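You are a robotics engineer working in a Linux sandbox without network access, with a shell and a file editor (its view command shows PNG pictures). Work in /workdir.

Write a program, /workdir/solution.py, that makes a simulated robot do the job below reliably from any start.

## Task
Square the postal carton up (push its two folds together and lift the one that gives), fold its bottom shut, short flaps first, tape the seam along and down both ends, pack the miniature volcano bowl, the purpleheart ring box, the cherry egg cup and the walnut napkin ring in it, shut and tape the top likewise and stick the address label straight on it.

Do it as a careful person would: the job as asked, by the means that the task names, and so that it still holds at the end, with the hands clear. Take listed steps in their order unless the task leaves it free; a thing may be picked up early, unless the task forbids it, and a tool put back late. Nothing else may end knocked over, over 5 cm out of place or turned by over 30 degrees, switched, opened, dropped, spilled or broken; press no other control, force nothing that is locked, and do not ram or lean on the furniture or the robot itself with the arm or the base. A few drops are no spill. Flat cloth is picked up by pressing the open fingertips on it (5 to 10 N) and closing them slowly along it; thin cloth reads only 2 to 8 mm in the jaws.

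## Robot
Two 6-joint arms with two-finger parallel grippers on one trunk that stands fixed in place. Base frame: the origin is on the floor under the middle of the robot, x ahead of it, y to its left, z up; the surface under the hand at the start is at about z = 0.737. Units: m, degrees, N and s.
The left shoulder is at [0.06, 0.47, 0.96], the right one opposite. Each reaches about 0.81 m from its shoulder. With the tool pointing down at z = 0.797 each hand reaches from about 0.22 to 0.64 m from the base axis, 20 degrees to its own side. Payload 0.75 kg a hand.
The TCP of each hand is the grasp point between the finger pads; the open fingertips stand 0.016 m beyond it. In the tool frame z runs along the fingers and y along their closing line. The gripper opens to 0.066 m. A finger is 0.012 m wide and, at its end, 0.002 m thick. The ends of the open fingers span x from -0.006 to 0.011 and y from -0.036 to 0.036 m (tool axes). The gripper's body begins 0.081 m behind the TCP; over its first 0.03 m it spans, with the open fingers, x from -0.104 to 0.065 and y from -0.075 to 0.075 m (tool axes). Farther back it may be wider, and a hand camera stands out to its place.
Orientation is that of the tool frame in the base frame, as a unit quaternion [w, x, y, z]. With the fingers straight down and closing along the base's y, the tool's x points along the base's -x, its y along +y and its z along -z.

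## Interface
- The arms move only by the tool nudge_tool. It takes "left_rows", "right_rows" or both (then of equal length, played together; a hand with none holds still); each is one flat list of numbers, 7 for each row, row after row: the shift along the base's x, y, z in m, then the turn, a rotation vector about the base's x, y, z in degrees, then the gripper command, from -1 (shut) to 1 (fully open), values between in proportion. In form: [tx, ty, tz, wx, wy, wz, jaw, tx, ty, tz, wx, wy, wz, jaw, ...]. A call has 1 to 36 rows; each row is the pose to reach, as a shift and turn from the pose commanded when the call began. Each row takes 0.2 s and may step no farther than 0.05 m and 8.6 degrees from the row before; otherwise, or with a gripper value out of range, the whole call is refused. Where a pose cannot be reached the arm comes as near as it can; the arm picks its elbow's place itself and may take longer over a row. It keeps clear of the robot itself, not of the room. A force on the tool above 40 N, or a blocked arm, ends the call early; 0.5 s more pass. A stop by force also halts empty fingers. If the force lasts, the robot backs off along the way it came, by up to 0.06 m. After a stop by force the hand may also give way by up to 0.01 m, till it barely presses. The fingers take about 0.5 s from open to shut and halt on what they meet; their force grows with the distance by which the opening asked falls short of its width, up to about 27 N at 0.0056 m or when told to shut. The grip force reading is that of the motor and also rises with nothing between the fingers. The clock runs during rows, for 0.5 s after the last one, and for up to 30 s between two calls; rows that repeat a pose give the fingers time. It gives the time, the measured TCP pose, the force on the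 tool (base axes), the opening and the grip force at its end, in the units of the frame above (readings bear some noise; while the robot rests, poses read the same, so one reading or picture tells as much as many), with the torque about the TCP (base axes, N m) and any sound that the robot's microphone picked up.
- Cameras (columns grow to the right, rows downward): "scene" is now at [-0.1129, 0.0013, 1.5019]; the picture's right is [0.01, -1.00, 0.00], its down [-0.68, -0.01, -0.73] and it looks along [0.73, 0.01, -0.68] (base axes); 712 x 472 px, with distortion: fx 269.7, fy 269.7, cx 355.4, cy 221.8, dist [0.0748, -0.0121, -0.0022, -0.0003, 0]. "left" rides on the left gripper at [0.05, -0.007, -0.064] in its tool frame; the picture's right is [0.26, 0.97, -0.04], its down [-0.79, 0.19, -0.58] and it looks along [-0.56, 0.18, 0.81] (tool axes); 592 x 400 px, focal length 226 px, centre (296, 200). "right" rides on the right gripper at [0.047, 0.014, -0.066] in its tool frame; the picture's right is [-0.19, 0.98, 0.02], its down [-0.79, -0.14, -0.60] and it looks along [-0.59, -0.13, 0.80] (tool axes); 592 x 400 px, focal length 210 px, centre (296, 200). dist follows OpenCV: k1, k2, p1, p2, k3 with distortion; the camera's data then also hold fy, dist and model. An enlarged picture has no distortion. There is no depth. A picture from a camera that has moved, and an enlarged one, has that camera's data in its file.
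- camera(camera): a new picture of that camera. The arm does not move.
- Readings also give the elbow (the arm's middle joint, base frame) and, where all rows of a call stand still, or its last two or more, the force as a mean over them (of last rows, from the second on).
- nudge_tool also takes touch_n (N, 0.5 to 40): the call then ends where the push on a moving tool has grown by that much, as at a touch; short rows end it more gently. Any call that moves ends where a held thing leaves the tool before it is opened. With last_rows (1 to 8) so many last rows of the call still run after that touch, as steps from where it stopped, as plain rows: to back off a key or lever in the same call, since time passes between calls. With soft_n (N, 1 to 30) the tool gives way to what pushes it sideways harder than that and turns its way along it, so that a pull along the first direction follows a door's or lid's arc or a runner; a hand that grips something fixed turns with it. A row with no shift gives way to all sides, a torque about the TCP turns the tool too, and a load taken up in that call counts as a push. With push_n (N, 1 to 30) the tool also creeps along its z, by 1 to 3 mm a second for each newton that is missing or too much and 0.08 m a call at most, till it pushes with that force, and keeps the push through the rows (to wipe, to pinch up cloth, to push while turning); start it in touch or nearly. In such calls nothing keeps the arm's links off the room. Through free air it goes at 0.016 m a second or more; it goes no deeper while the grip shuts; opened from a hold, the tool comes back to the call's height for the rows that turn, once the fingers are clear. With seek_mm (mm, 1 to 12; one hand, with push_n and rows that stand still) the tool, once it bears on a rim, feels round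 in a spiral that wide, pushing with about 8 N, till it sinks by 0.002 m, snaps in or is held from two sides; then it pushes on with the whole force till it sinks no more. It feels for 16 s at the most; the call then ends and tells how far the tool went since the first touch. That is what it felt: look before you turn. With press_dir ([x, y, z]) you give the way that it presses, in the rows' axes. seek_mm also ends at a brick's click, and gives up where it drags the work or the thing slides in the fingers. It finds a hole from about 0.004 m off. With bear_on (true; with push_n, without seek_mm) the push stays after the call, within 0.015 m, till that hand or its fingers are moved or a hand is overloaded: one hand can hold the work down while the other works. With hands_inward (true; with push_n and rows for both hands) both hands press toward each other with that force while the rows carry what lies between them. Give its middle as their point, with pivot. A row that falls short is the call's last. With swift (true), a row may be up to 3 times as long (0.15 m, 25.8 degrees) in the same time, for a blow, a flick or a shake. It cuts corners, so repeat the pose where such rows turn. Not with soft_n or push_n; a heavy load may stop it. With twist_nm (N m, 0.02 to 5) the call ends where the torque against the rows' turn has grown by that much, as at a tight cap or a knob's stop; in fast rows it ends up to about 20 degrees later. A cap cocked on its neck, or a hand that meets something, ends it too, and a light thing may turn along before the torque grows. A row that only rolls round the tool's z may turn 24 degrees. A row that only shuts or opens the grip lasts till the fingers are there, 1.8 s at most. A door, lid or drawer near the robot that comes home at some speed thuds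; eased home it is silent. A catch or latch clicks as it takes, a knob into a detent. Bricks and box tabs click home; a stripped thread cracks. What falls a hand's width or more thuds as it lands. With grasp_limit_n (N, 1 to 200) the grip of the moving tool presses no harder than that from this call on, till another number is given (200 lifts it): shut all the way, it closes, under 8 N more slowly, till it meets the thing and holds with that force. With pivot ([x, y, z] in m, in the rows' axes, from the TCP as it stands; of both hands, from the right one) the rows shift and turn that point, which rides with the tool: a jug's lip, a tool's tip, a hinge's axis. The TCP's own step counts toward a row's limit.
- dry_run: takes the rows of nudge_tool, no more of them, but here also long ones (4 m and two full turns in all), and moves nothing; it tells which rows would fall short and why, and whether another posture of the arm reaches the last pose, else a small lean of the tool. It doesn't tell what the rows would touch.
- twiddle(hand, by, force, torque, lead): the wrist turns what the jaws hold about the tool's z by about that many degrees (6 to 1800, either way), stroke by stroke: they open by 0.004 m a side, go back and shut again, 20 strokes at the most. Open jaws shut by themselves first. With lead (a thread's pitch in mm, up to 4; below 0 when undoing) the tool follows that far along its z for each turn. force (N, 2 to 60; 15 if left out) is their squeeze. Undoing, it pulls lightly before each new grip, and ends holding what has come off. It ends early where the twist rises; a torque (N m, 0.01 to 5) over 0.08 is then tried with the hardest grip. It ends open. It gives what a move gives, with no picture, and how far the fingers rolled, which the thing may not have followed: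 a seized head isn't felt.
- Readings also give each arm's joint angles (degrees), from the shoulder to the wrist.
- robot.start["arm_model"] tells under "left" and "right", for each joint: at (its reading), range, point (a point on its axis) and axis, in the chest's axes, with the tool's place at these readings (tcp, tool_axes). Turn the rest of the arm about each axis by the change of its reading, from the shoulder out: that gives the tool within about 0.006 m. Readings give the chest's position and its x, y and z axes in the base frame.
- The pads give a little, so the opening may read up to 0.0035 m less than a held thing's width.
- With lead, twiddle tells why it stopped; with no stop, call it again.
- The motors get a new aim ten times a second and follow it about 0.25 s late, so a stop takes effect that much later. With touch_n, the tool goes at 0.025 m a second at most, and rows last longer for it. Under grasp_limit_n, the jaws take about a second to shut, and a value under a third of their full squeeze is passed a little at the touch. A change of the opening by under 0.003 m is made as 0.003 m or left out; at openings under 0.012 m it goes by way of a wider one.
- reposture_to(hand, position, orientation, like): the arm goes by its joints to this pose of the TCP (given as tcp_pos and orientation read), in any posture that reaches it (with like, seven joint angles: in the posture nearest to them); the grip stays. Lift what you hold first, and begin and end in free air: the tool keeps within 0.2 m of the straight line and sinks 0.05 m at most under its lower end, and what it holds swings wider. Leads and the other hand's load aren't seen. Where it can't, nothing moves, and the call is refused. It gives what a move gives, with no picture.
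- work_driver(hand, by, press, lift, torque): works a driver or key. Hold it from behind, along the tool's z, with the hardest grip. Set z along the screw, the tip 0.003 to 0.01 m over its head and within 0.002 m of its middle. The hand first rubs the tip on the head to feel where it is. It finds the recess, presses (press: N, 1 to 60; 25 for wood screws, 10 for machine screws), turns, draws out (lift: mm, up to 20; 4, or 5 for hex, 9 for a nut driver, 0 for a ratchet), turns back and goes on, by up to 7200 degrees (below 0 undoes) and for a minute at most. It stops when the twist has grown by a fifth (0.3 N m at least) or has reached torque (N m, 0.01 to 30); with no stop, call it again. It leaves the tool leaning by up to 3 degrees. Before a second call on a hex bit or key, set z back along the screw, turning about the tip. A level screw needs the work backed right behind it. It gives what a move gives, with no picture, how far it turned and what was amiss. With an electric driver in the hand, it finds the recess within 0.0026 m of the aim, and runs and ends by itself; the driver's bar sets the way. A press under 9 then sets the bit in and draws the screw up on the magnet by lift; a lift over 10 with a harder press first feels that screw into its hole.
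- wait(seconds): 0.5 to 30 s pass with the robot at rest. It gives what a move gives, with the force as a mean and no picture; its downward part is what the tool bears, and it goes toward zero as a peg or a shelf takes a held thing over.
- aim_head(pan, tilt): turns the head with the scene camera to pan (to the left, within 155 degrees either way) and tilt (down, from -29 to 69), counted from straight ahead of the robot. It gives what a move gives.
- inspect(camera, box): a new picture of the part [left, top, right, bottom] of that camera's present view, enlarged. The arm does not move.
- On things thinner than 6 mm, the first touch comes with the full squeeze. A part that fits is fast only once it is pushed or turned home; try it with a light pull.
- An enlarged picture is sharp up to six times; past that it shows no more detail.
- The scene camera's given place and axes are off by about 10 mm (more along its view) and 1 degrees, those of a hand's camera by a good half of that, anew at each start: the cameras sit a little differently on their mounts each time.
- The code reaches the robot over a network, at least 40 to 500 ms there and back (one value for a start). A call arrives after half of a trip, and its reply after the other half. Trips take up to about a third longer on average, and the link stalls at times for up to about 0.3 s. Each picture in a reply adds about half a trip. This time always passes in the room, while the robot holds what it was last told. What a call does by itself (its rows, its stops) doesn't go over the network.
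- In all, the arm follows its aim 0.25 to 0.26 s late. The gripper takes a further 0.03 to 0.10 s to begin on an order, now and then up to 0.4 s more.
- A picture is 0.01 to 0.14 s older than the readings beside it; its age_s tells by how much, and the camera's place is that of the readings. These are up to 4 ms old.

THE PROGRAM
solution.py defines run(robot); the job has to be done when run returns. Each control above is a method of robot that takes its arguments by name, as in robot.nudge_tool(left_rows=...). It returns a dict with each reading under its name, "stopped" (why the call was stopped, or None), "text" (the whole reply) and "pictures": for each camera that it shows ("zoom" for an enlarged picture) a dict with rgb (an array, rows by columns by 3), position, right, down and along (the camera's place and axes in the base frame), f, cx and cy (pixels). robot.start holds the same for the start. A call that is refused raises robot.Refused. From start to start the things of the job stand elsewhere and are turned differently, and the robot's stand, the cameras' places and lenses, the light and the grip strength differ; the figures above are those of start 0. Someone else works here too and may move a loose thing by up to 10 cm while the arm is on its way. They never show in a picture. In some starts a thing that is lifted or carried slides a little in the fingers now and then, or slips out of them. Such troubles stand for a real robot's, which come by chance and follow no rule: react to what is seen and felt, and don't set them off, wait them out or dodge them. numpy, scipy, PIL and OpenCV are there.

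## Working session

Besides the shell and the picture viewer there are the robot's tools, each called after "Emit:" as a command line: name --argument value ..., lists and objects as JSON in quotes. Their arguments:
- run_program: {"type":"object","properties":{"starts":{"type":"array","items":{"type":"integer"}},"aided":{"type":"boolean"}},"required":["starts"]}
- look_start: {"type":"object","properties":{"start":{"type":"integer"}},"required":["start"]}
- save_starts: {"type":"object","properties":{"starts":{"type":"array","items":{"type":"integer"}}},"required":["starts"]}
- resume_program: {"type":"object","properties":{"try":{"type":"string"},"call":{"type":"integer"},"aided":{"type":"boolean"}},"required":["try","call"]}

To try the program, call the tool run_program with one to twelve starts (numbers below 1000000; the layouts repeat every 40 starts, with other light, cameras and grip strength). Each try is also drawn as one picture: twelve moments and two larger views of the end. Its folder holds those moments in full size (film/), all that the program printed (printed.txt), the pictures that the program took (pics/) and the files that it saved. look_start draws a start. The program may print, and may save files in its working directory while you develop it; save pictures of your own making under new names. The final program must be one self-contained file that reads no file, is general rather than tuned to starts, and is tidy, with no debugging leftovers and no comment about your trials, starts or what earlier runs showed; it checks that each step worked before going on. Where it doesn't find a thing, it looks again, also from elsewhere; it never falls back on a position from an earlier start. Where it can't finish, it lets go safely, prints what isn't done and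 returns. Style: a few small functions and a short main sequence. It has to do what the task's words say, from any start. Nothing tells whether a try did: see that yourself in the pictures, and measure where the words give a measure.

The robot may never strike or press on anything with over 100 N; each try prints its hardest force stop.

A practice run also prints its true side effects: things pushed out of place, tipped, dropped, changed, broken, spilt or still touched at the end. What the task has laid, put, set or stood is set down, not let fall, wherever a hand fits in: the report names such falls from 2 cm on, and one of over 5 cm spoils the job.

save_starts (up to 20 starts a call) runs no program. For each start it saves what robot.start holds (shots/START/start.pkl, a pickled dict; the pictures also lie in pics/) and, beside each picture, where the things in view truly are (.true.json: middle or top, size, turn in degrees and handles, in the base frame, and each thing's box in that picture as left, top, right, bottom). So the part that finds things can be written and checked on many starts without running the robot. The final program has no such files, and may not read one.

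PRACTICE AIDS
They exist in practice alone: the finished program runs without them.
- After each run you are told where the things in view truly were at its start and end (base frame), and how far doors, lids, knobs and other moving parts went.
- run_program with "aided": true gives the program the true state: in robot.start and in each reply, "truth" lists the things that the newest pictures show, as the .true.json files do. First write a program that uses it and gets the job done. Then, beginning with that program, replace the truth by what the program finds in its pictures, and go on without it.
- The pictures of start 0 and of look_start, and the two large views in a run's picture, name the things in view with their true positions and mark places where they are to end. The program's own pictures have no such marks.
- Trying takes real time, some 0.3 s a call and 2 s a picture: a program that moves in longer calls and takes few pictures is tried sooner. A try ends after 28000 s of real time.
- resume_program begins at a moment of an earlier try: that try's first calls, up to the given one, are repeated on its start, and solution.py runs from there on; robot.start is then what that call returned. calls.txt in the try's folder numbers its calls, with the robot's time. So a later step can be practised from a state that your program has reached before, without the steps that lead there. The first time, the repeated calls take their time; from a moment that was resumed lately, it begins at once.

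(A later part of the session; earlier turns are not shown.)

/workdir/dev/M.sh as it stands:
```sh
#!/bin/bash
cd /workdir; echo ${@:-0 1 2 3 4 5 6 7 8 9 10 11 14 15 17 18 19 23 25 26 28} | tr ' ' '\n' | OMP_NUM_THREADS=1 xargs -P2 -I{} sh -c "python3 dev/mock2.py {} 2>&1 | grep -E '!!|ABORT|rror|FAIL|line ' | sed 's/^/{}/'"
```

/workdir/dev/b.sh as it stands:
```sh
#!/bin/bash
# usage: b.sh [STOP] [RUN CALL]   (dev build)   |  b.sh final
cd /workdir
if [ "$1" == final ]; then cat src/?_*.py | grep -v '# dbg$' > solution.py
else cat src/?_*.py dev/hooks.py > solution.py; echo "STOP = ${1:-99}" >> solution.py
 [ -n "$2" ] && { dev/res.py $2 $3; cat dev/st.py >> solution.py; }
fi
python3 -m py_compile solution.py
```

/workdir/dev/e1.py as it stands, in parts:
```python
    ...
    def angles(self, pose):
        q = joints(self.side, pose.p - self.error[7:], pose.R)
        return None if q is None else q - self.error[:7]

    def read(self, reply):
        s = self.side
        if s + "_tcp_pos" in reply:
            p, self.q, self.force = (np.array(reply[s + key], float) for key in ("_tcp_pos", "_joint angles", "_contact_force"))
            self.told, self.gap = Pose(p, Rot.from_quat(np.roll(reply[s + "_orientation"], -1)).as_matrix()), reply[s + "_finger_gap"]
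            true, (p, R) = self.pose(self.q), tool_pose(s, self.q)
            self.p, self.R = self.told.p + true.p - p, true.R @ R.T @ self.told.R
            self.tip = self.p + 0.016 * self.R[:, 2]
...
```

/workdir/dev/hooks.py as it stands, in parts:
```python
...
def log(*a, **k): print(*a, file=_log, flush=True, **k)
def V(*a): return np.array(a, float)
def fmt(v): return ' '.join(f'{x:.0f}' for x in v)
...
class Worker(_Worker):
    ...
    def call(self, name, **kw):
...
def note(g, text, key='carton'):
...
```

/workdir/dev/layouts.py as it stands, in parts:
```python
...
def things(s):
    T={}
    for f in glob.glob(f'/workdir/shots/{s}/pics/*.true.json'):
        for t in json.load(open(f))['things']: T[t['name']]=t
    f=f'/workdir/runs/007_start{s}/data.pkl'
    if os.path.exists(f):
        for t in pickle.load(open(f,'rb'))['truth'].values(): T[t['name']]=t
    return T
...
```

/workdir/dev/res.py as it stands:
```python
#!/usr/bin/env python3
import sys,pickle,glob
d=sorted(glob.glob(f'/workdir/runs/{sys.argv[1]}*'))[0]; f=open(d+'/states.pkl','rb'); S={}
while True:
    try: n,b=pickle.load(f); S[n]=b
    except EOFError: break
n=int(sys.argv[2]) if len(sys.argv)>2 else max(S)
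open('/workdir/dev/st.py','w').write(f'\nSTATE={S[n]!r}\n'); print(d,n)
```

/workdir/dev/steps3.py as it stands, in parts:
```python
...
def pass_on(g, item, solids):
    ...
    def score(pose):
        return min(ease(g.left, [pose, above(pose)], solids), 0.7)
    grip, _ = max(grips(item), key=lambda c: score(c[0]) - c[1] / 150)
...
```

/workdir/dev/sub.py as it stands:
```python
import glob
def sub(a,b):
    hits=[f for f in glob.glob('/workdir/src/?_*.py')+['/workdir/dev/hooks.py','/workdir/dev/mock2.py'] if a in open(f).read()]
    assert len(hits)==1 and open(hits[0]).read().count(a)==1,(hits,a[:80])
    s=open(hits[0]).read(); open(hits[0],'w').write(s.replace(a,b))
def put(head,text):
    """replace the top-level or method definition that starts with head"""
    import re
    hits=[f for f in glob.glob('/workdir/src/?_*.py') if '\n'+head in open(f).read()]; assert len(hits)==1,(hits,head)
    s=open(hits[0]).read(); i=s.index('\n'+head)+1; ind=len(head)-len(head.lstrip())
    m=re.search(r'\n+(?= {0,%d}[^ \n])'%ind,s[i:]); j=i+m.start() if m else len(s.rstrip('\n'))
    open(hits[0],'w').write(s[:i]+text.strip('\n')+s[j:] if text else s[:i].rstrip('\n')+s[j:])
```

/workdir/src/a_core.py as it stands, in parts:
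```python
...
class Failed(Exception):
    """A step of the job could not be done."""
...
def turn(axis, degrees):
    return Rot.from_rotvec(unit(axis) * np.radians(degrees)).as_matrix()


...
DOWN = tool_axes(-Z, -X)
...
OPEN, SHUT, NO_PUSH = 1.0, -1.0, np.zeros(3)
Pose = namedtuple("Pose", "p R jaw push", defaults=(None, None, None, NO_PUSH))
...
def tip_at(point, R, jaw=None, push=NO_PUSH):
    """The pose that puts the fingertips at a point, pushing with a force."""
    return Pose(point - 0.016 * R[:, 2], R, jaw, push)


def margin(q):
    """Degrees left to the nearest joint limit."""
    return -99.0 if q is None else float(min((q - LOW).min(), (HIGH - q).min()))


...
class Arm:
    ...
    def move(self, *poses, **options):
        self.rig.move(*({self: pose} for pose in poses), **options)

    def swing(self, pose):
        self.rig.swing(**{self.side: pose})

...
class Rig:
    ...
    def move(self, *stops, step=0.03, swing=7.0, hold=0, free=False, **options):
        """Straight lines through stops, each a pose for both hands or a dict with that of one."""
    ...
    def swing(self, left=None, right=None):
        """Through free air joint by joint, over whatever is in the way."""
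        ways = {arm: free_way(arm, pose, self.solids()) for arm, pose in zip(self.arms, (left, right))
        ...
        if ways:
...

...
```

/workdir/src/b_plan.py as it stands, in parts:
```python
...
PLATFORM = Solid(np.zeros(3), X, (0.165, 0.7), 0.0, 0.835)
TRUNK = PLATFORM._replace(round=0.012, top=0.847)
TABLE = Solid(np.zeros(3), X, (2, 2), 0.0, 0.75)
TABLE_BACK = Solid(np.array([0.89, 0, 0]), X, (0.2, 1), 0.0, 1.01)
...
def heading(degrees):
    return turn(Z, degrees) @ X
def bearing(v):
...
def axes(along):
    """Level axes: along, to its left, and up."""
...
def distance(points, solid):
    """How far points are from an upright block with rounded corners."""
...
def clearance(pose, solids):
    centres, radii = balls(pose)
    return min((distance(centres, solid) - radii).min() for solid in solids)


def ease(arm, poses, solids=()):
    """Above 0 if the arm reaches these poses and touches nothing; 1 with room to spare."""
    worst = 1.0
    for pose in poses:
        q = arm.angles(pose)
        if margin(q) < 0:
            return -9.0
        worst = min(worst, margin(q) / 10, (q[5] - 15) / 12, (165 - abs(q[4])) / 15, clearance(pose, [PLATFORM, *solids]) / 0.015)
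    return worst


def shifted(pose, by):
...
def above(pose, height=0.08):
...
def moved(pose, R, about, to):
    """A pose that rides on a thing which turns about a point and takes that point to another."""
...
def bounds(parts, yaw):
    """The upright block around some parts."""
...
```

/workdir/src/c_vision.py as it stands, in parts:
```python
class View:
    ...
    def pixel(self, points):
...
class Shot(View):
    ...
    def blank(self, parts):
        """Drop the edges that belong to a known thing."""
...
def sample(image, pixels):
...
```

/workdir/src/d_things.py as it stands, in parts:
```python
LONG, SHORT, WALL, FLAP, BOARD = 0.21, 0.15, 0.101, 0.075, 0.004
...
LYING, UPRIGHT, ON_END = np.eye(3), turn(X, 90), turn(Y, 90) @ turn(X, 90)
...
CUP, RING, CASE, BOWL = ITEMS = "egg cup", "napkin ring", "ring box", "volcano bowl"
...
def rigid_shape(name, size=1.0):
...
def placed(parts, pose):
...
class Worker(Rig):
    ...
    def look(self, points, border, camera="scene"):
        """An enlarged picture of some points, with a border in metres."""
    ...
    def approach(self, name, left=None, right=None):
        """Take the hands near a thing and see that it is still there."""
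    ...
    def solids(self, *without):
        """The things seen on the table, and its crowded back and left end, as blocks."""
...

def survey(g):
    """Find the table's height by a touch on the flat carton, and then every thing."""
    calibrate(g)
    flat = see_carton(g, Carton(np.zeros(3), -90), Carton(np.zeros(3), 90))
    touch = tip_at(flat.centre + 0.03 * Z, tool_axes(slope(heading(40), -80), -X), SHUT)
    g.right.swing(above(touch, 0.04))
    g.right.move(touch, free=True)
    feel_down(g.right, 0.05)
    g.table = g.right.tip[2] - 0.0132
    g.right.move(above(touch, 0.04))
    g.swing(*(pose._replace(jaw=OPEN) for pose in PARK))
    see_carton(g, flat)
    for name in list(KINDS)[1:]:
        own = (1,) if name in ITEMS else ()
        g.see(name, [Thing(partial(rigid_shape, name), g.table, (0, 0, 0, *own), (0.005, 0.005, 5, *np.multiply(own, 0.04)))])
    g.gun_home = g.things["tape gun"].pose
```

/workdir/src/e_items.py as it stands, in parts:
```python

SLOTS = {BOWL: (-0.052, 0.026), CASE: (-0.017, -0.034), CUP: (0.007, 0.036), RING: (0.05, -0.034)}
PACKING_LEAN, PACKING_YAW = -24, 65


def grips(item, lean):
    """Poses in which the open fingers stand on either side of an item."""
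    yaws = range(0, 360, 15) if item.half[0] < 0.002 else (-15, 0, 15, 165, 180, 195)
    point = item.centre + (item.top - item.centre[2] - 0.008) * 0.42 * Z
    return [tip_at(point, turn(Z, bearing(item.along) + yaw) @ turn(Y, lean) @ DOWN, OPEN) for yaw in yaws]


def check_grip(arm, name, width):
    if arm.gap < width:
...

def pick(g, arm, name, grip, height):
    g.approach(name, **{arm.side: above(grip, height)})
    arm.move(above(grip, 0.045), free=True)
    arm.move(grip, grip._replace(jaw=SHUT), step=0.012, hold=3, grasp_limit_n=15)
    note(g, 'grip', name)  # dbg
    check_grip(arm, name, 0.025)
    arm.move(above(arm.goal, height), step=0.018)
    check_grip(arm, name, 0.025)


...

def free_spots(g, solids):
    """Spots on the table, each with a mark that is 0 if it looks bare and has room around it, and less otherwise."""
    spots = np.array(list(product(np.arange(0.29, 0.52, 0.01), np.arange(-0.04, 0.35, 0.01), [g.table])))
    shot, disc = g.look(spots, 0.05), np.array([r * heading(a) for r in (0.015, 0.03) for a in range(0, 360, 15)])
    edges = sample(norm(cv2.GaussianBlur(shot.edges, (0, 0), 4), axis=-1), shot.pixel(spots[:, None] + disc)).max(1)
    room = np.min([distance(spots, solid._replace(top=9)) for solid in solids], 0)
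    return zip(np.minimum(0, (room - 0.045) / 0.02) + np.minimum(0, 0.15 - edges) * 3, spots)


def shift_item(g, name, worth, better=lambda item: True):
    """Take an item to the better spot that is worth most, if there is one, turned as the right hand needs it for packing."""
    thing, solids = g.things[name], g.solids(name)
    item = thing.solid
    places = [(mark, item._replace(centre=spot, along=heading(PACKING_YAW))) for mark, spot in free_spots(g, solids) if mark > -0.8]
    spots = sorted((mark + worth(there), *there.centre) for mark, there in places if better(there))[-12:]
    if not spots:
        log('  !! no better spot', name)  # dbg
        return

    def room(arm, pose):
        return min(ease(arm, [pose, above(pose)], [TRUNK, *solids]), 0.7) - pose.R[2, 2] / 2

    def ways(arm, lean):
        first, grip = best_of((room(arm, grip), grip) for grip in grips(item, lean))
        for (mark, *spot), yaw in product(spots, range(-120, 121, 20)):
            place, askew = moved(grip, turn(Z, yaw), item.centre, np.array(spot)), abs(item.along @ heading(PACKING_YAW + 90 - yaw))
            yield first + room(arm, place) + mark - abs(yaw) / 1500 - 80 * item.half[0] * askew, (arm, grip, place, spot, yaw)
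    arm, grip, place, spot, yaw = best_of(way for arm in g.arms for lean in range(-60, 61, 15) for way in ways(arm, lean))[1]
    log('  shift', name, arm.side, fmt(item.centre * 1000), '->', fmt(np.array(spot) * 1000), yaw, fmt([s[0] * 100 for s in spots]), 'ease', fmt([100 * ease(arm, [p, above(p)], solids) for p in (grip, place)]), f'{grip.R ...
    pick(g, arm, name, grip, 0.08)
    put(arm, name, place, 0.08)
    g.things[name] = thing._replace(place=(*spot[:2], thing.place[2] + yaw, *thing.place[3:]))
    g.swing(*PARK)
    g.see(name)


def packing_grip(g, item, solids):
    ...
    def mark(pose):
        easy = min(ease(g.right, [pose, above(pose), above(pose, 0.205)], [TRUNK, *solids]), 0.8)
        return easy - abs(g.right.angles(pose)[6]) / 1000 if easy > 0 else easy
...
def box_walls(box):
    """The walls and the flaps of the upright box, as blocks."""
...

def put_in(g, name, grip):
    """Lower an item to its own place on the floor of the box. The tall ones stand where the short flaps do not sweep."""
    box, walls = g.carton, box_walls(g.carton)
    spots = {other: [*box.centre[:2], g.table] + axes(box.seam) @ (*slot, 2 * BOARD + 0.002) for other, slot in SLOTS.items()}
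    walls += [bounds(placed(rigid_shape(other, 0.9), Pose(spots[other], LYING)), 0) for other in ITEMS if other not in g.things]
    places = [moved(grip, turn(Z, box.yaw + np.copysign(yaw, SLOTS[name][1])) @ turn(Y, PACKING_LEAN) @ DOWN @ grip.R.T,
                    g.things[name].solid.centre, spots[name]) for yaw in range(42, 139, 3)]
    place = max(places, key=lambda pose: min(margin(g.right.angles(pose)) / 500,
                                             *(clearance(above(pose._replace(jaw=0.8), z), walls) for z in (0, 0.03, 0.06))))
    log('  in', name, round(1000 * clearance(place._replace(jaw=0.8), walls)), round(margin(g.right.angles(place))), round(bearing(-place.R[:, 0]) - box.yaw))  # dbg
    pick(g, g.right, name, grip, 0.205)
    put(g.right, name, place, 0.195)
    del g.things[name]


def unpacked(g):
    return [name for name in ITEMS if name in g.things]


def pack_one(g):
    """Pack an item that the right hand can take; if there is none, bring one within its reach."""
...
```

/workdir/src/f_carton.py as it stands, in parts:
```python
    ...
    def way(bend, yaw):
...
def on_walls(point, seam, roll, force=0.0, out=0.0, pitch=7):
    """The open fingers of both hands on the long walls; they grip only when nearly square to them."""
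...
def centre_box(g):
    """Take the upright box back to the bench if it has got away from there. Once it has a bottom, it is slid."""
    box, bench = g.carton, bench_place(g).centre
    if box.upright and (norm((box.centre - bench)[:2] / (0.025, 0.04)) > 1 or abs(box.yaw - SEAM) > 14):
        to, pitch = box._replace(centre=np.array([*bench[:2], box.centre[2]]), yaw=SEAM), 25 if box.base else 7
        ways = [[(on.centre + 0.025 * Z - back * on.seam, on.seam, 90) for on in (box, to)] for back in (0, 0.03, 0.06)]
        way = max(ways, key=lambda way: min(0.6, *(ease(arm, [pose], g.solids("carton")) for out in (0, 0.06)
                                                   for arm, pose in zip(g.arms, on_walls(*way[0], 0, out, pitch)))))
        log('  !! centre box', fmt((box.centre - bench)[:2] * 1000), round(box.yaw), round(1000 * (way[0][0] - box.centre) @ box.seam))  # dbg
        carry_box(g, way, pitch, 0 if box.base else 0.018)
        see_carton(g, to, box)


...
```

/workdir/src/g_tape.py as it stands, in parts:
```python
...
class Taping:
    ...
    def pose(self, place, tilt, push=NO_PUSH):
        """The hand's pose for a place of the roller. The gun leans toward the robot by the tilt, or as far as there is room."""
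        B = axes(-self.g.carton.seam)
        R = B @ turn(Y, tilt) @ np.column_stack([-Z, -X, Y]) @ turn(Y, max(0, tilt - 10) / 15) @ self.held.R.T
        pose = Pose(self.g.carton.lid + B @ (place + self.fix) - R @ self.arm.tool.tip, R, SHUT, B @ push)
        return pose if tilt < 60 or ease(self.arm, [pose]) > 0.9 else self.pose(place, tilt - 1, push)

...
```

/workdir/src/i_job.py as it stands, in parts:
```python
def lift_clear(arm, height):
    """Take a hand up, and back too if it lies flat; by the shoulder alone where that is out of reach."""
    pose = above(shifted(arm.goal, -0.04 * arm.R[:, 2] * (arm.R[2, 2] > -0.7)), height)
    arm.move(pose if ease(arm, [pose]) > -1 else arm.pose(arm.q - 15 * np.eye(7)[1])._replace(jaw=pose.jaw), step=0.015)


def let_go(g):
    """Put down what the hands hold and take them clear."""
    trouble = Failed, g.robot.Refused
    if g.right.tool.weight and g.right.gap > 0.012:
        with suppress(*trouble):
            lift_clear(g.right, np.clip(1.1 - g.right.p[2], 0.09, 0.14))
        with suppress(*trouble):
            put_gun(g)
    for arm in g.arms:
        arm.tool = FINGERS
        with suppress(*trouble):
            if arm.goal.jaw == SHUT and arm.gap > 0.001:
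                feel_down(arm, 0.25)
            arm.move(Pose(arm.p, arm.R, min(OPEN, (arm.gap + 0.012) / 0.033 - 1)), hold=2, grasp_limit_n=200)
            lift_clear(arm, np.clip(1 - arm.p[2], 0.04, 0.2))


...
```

```bash
cd /workdir/dev && cat > /tmp/e.py <<'E'
from sub import *
sub('''SLOTS = {BOWL: (-0.052, 0.026), CASE: (-0.017, -0.034), CUP: (0.007, 0.036), RING: (0.05, -0.034)}
PACKING_LEAN, PACKING_YAW = -24, 65''','''SLOTS = {BOWL: (-0.047, 0.032), CASE: (0.018, 0.034), CUP: (-0.01, -0.024), RING: (0.05, -0.034)}
PACKING_LEAN, PACKING_YAW, PADS = -24, 65, np.array([0.003, 0, -0.009])''')
put('def grips(','''
def grips(item, lean):
    """Poses in which the middles of the open pads stand on either side of an item."""
    yaws = range(0, 360, 15) if item.half[0] < 0.002 else (-15, 0, 15, 165, 180, 195)
    point = item.centre + (item.top - item.centre[2] - 0.008) * 0.42 * Z
    hands = [turn(Z, bearing(item.along) + yaw) @ turn(Y, lean) @ DOWN for yaw in yaws]
    return [tip_at(point - R @ PADS * (1, 1, 0), R, OPEN) for R in hands]
''')
put('def pick(','''
def pick(g, arm, name, grip):
    arm.swing(above(grip))
    g.approach(name, **{arm.side: above(grip, 0.042)})
    arm.move(grip, step=0.012)
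    if arm.force[2] > 12:
        arm.move(above(grip))
        raise Failed(f"the fingers came down on the {name}")
    arm.move(grip._replace(jaw=SHUT), hold=3, grasp_limit_n=15)
    note(g, 'grip', name)  # dbg
    check_grip(arm, name, 0.025)
    arm.move(above(arm.goal), step=0.018)
    check_grip(arm, name, 0.025)
''')
sub('pick(g, arm, name, grip, 0.08)\n','''if room(arm, grip) < -1:
        raise Failed(f"the {name} is out of reach")
    pick(g, arm, name, grip)
''')
put('def free_spots(','''
def free_spots(g, thing, solids):
    """Spots on the table, each with a mark that is 0 if it looks bare but for a thing and has room around it, and less otherwise."""
    spots = np.array(list(product(np.arange(0.28, 0.52, 0.01), np.arange(-0.04, 0.35, 0.01), [g.table])))
    shot, disc = g.look(spots, 0.05), np.array([r * heading(a) for r in (0.012, 0.024) for a in range(0, 360, 15)])
    shot.blank(thing.parts)
    spots = spots[spots[:, 0] > np.polyval(g.edge, spots[:, 1]) + 0.045]
    edges = sample(norm(cv2.GaussianBlur(shot.edges, (0, 0), 4), axis=-1), shot.pixel(spots[:, None] + disc)).max(1)
    room = np.min([distance(spots, solid._replace(top=9)) for solid in solids], 0)
    return zip(np.minimum(0, (room - 0.045) / 0.02) + np.minimum(0, 0.15 - edges) * 3, spots)
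''')
sub('free_spots(g, solids) if','free_spots(g, thing, solids) if')
sub('''def survey(g):''','''def near_edge(g):
    """The line, as x for y, at which the head sees the dark floor give way to the table."""
    y, lines = np.linspace(-0.05, 0.3, 80), list(product(np.arange(-0.16, 0.17, 0.02), np.arange(0.19, 0.33, 0.003)))
    points = np.array([np.c_[np.polyval(line, y), y, 0 * y + g.table] for line in lines])
    shot = g.look(points[:, ::79], 0.03)
    far, near = (sample(shot.tone, shot.pixel(points + shift * X)) for shift in (0.004, -0.004))
    return lines[(far - near).sum((1, 2)).argmax()]


def survey(g):''')
sub('''    g.gun_home = g.things["tape gun"].pose''','''    g.gun_home, g.edge = g.things["tape gun"].pose, near_edge(g)
    log('table edge', fmt(V(np.polyval(g.edge, 0.1) * 1000, g.edge[0] * 57)))  # dbg''')
sub('''TRUNK = PLATFORM._replace(round=0.012, top=0.847)\n''','')
sub('[pose, above(pose)], [TRUNK, *solids]), 0.7)','[pose, above(pose)], solids), 0.7)')
sub('[pose, above(pose), above(pose, 0.205)], [TRUNK, *solids]), 0.8)','[pose, above(pose)], solids), 0.8)')
sub('''        worst = min(worst, margin(q) / 10, (q[5] - 15) / 12, (165 - abs(q[4])) / 15, clearance(pose, [PLATFORM, *solids]) / 0.015)
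''','''        worst = min(worst, margin(q) / 10, (q[3] - 18) / 20, (q[5] - 15) / 12, (165 - abs(q[4])) / 15,
                    (clearance(pose, [PLATFORM]) - 0.011) / 0.005, clearance(pose, solids) / 0.015)
''')
sub('for solid in solids)\n\n\ndef ease','for solid in solids), default=1)\n\n\ndef ease')
sub('return min((distance(centres, solid) - radii).min() for','return min(((distance(centres, solid) - radii).min() for')
put('def put_in(','''
def put_in(g, name, grip):
    """Lower an item to its own place on the floor of the box. The tall ones stand where the short flaps do not sweep."""
    box, walls = g.carton, box_walls(g.carton)
    spots = {other: [*box.centre[:2], g.table] + axes(box.seam) @ (*slot, 2 * BOARD + 0.002) for other, slot in SLOTS.items()}
    packed = [bounds(placed(rigid_shape(other), Pose(spots[other], LYING)), 0) for other in ITEMS if other not in g.things]

    def room(pose):
        return min(0.012, margin(g.right.angles(pose)) / 500, *(clearance(above(pose, z), walls) for z in (0, 0.03, 0.06, 0.1)))
    place = max((moved(grip._replace(jaw=0.7), turn(Z, box.yaw + np.copysign(yaw, SLOTS[name][1])) @ turn(Y, PACKING_LEAN) @ DOWN @ grip.R.T,
                       g.things[name].solid.centre, spots[name]) for yaw in range(33, 148, 3)),
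                key=lambda pose: room(pose) + 0.4 * min(0.004, clearance(pose, packed)))
    log('  in', name, round(1000 * room(place)), round(1000 * clearance(place, packed)), round(bearing(-place.R[:, 0]) - box.yaw))  # dbg
    pick(g, g.right, name, grip)
    try:
        put(g.right, name, place, 0.195)
    finally:
        if np.all(np.abs((g.right.tip - box.centre) @ axes(box.seam))[:2] < (LONG / 2, SHORT / 2)):
            del g.things[name]
''')
sub('''by the tilt, or as far as there is room."""''','''by the tilt, as far as the arm allows."""''')
sub('''return pose if tilt < 60 or ease(self.arm, [pose]) > 0.9 else self.pose(place, tilt - 1, push)''','''return pose if 20 < tilt < 60 or ease(self.arm, [pose]) > 0.6 else self.pose(place, tilt + np.sign(40 - tilt), push)''')
sub('''        way = max(ways, key=lambda way: min(0.6, *(ease(arm, [pose], g.solids("carton")) for out in (0, 0.06)
                                                   for arm, pose in zip(g.arms, on_walls(*way[0], 0, out, pitch)))))''','''        way = max(ways, key=lambda way: min(0.3, *(ease(arm, [pose]) for at in way for out in (0, 0.03)
                                                   for arm, pose in zip(g.arms, on_walls(*at, 0, out, pitch)))))''')
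sub('''    pose = above(shifted(arm.goal, -0.04 * arm.R[:, 2] * (arm.R[2, 2] > -0.7)), height)
    arm.move(pose if ease(arm, [pose]) > -1 else arm.pose(arm.q - 15 * np.eye(7)[1])._replace(jaw=pose.jaw), step=0.015)''',
'''    pose = above(shifted(arm.goal, -0.04 * arm.R[:, 2] * (arm.R[2, 2] > -0.7)), height)
    arm.move(pose if ease(arm, [pose]) > 0 else arm.pose(arm.q - 15 * np.eye(7)[1])._replace(jaw=pose.jaw), step=0.015)''')
sub('''            if arm.goal.jaw == SHUT and arm.gap > 0.001:
''','''            g.call("wait", seconds=1)
            if arm.goal.jaw == SHUT and arm.gap > 0.001:
''')
E
python3 -c "exec(open('/tmp/e.py').read())"; cat mock2.py
```

```text
import sys,os,pickle,json,glob,numpy as np
sys.path.insert(0,'/workdir/dev'); from layouts import things
s=sys.argv[1]; os.makedirs(f'/tmp/m{s}',exist_ok=True); os.chdir(f'/tmp/m{s}')
exec(compile(''.join(open(f).read() for f in sorted(glob.glob('/workdir/src/?_*.py'))+['/workdir/dev/hooks.py']),'/workdir/solution.py','exec'))
T={_name(k):v for k,v in things(s).items()}
for f in glob.glob(f'/workdir/runs/*_start{s}/truth.pkl'):
    for t in pickle.load(open(f,'rb')).values(): T.setdefault(_name(t['name']),t)
miss=[k for k in('postal carton','tape gun','label','screw rack',*ITEMS) if k not in T]
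if miss: print(s,'missing',miss); sys.exit()
class Refused(Exception): pass
class Mock:
    Refused=Refused
    def __init__(m):
        m.start=pickle.load(open(f'/workdir/shots/{s}/start.pkl','rb')); m.r=dict(m.start,text='',stopped=None); m.r['pictures']=dict(m.r['pictures'],zoom=dict(m.r['pictures']['scene'],rgb=np.zeros((20,30,3),np.uint8)))
    def nudge_tool(m,**k):
        L=sys._getframe(3).f_locals; g=_G; W=[f.name for f in traceback.extract_stack()]
        f=sys._getframe(); skip=[]
        while f: skip+=[f.f_locals['name']] if f.f_code.co_name in('pick','put') else []; f=f.f_back
        if 'swing' not in W: skip+=['carton']+['tape gun']*('tape' in W)+['label feeder']*('take_label' in W)
        for a,P in L['rows'].items():
            q=a.q; worst=(9,''); S={n:[t.solid] if n in (*ITEMS,'carton') else [bounds([p],t.place[2]) for p in t.parts] for n,t in g.things.items() if n not in skip}; S['back']=[TABLE_BACK]
            for x,_ in P[:L['count']]:
                q2=a.angles(x)
                if q2 is not None and abs(q2-q).max()>45: log('  !! jump',a.side,fmt(q),'->',fmt(q2),where())
                q=q if q2 is None else q2
                worst=min(worst,(clearance(x,[PLATFORM])-1e-6,'platform'),*((clearance(x,v),n) for n,v in S.items()))
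            if worst[0]<.004: log('  !! near',a.side,worst[1],round(worst[0]*1000),where())
            m.r.update({a.side+'_tcp_pos':x.p,a.side+'_orientation':np.roll(Rot.from_matrix(x.R).as_quat(),1),a.side+'_joint angles':q,a.side+'_finger_gap':max(.04,(x.jaw+1)*.033),a.side+'_contact_force':V(0,0,20*(balls(x)[0][:,2].min()<g.table+.002))})
        return dict(m.r)
    def __getattr__(m,n): return lambda **k: dict(m.r)
def see(g,name,guesses=None):
    g.table=T['postal carton']['foot_top_z'][0]; G=guesses or [g.things[name]]
    t=G[-2] if len(G)==5 else G[-1] if len(G)==3 else G[0]
    if name not in g.things:
        r=T[{'carton':'postal carton','label feeder':'label'}.get(name,name)]; c=V(*r['centre']); yaw=r.get('yaw',0)+90*(name=='label feeder')
        if name=='carton': c=c+.075*heading(yaw)
        if name=='screw rack': yaw+=90
        t=t._replace(place=(*c[:2],yaw,*t.place[3:]),table=g.table)
    g.things[name]=t; return t
Worker.see=see; Worker.look_closely=lambda g,name,G:(1,G[0]); NOTES=False
calibrate=lambda g:0
fit=lambda shot,model,guess,*a,**k:(1,np.array(guess,float)); covered=lambda *a:True; seen=lambda *a:0
if len(sys.argv)>2: STOP=int(sys.argv[2])
run(Mock()); os.system(f"echo '#' {s}; grep -E '!!|FAILED|Error|ABORT|line |  (shift|place|in|label yaw|stand) ' log.txt | cut -c1-150 | uniq | head -40")
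```

```bash
cd /workdir/dev && python3 - <<'E'
from sub import *
sub('if room(arm, grip) < -1:','if room(arm, grip) < -0.3:')
sub('calibrate=lambda g:0','calibrate=lambda g:0; near_edge=lambda g:(.08,.28) if s in("6","10") else (0,.27 if s in("0","4","20","21","23") else .24)')
E
cd ..; dev/M.sh $(seq 0 29); for s in 6 10 26; do grep -E "  (shift|in) " /tmp/m$s/log.txt | sed -E 's/(747|74.|73.) (-?[0-9]+)( -?[0-9]+){11}/ \2 ../' | cut -c1-110; done
```

```text
5  !! near right tape gun 3 square_up:1053/push_folds:975
5  !! near right tape gun 2 are_up:1053/push_folds:980/feel_down:364
5  !! near right tape gun 1 are_up:1053/push_folds:980/feel_down:364
5  !! near right tape gun 1 square_up:1053/push_folds:982
10  !! near right ring box 3 pack_one:900/put_in:881/pick:791
15  !! near left label feeder -1 square_up:1051/slide:944
15  !! near left label feeder -3 tip_over:1181/carry_box:1149
15  !! near left screw rack 0 tip_over:1181/carry_box:1151
15  !! near left screw rack 3 pack_one:904/shift_item:846/pick:791
26  !! near left label feeder -6 8/make_room:1039/shift_item:846/pick:791
28  !! tight swing left 16
28  !! limit 262 left 0 sing 42 43 70 0 50 -77 42 -78 pack_one:904/shift_item:846/pick:791
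28  !! near left label feeder 1 pack_one:904/shift_item:846/pick:791
28  !! limit 263 left 0 sing 42 43 70 0 50 -77 42 -78 pack_one:904/shift_item:846/pick:795
28  !! tight swing left 13
  shift ring box left 394 30 742 -> 350 220  0 .. -36 ease 100 100 -1.00
  shift egg cup left 481 3 742 -> 440 180  0 .. -50 ease 70 89 -0.97
  shift volcano bowl left 376 147 742 -> 340 120  80 .. 46 ease 72 100 -1.00
  in volcano bowl 11 1000 126
  shift ring box left 350 220 742 -> 340 120  -20 .. 46 ease 93 100 -1.00
  in ring box 12 5 60
  shift egg cup left 440 180 742 -> 340 120  0 .. 46 ease 100 100 -1.00
  in egg cup 12 9 -132
  shift napkin ring left 478 109 742 -> 340 120  0 .. 46 ease 79 100 -1.00
  in napkin ring 9 -1 -54
  shift ring box left 396 31 747 -> 380 70  0 .. -27 ease 100 100 -1.00
  shift volcano bowl left 344 145 747 -> 340 140  0 .. -14 ease 90 71 -1.00
  in volcano bowl 11 1000 126
  shift ring box left 380 70 747 -> 340 120  0 .. 46 ease 100 100 -1.00
  in ring box 12 5 60
  shift napkin ring left 454 161 747 -> 340 120  0 .. 46 ease 100 100 -1.00
  in napkin ring 9 24 -54
  shift egg cup left 475 34 747 -> 350 120  0 .. 46 ease 90 76 -0.97
  in egg cup 12 0 -138
  shift egg cup left 306 32 741 -> 290 160  0 .. -18 ease 92 78 -1.00
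  shift volcano bowl left 455 -19 741 -> 290 230  0 .. -25 ease -41 90 -0.97
  in egg cup 12 1000 -132
  in napkin ring 9 -1 -54
  in ring box 12 8 60
  shift volcano bowl left 290 230 741 -> 290 110  0 .. 50 ease 100 100 -1.00
  in volcano bowl 11 -2 126
```

```bash
cd /workdir && dev/b.sh && echo "MAXTRY = 3" >> solution.py
```

```text
(no output)
```

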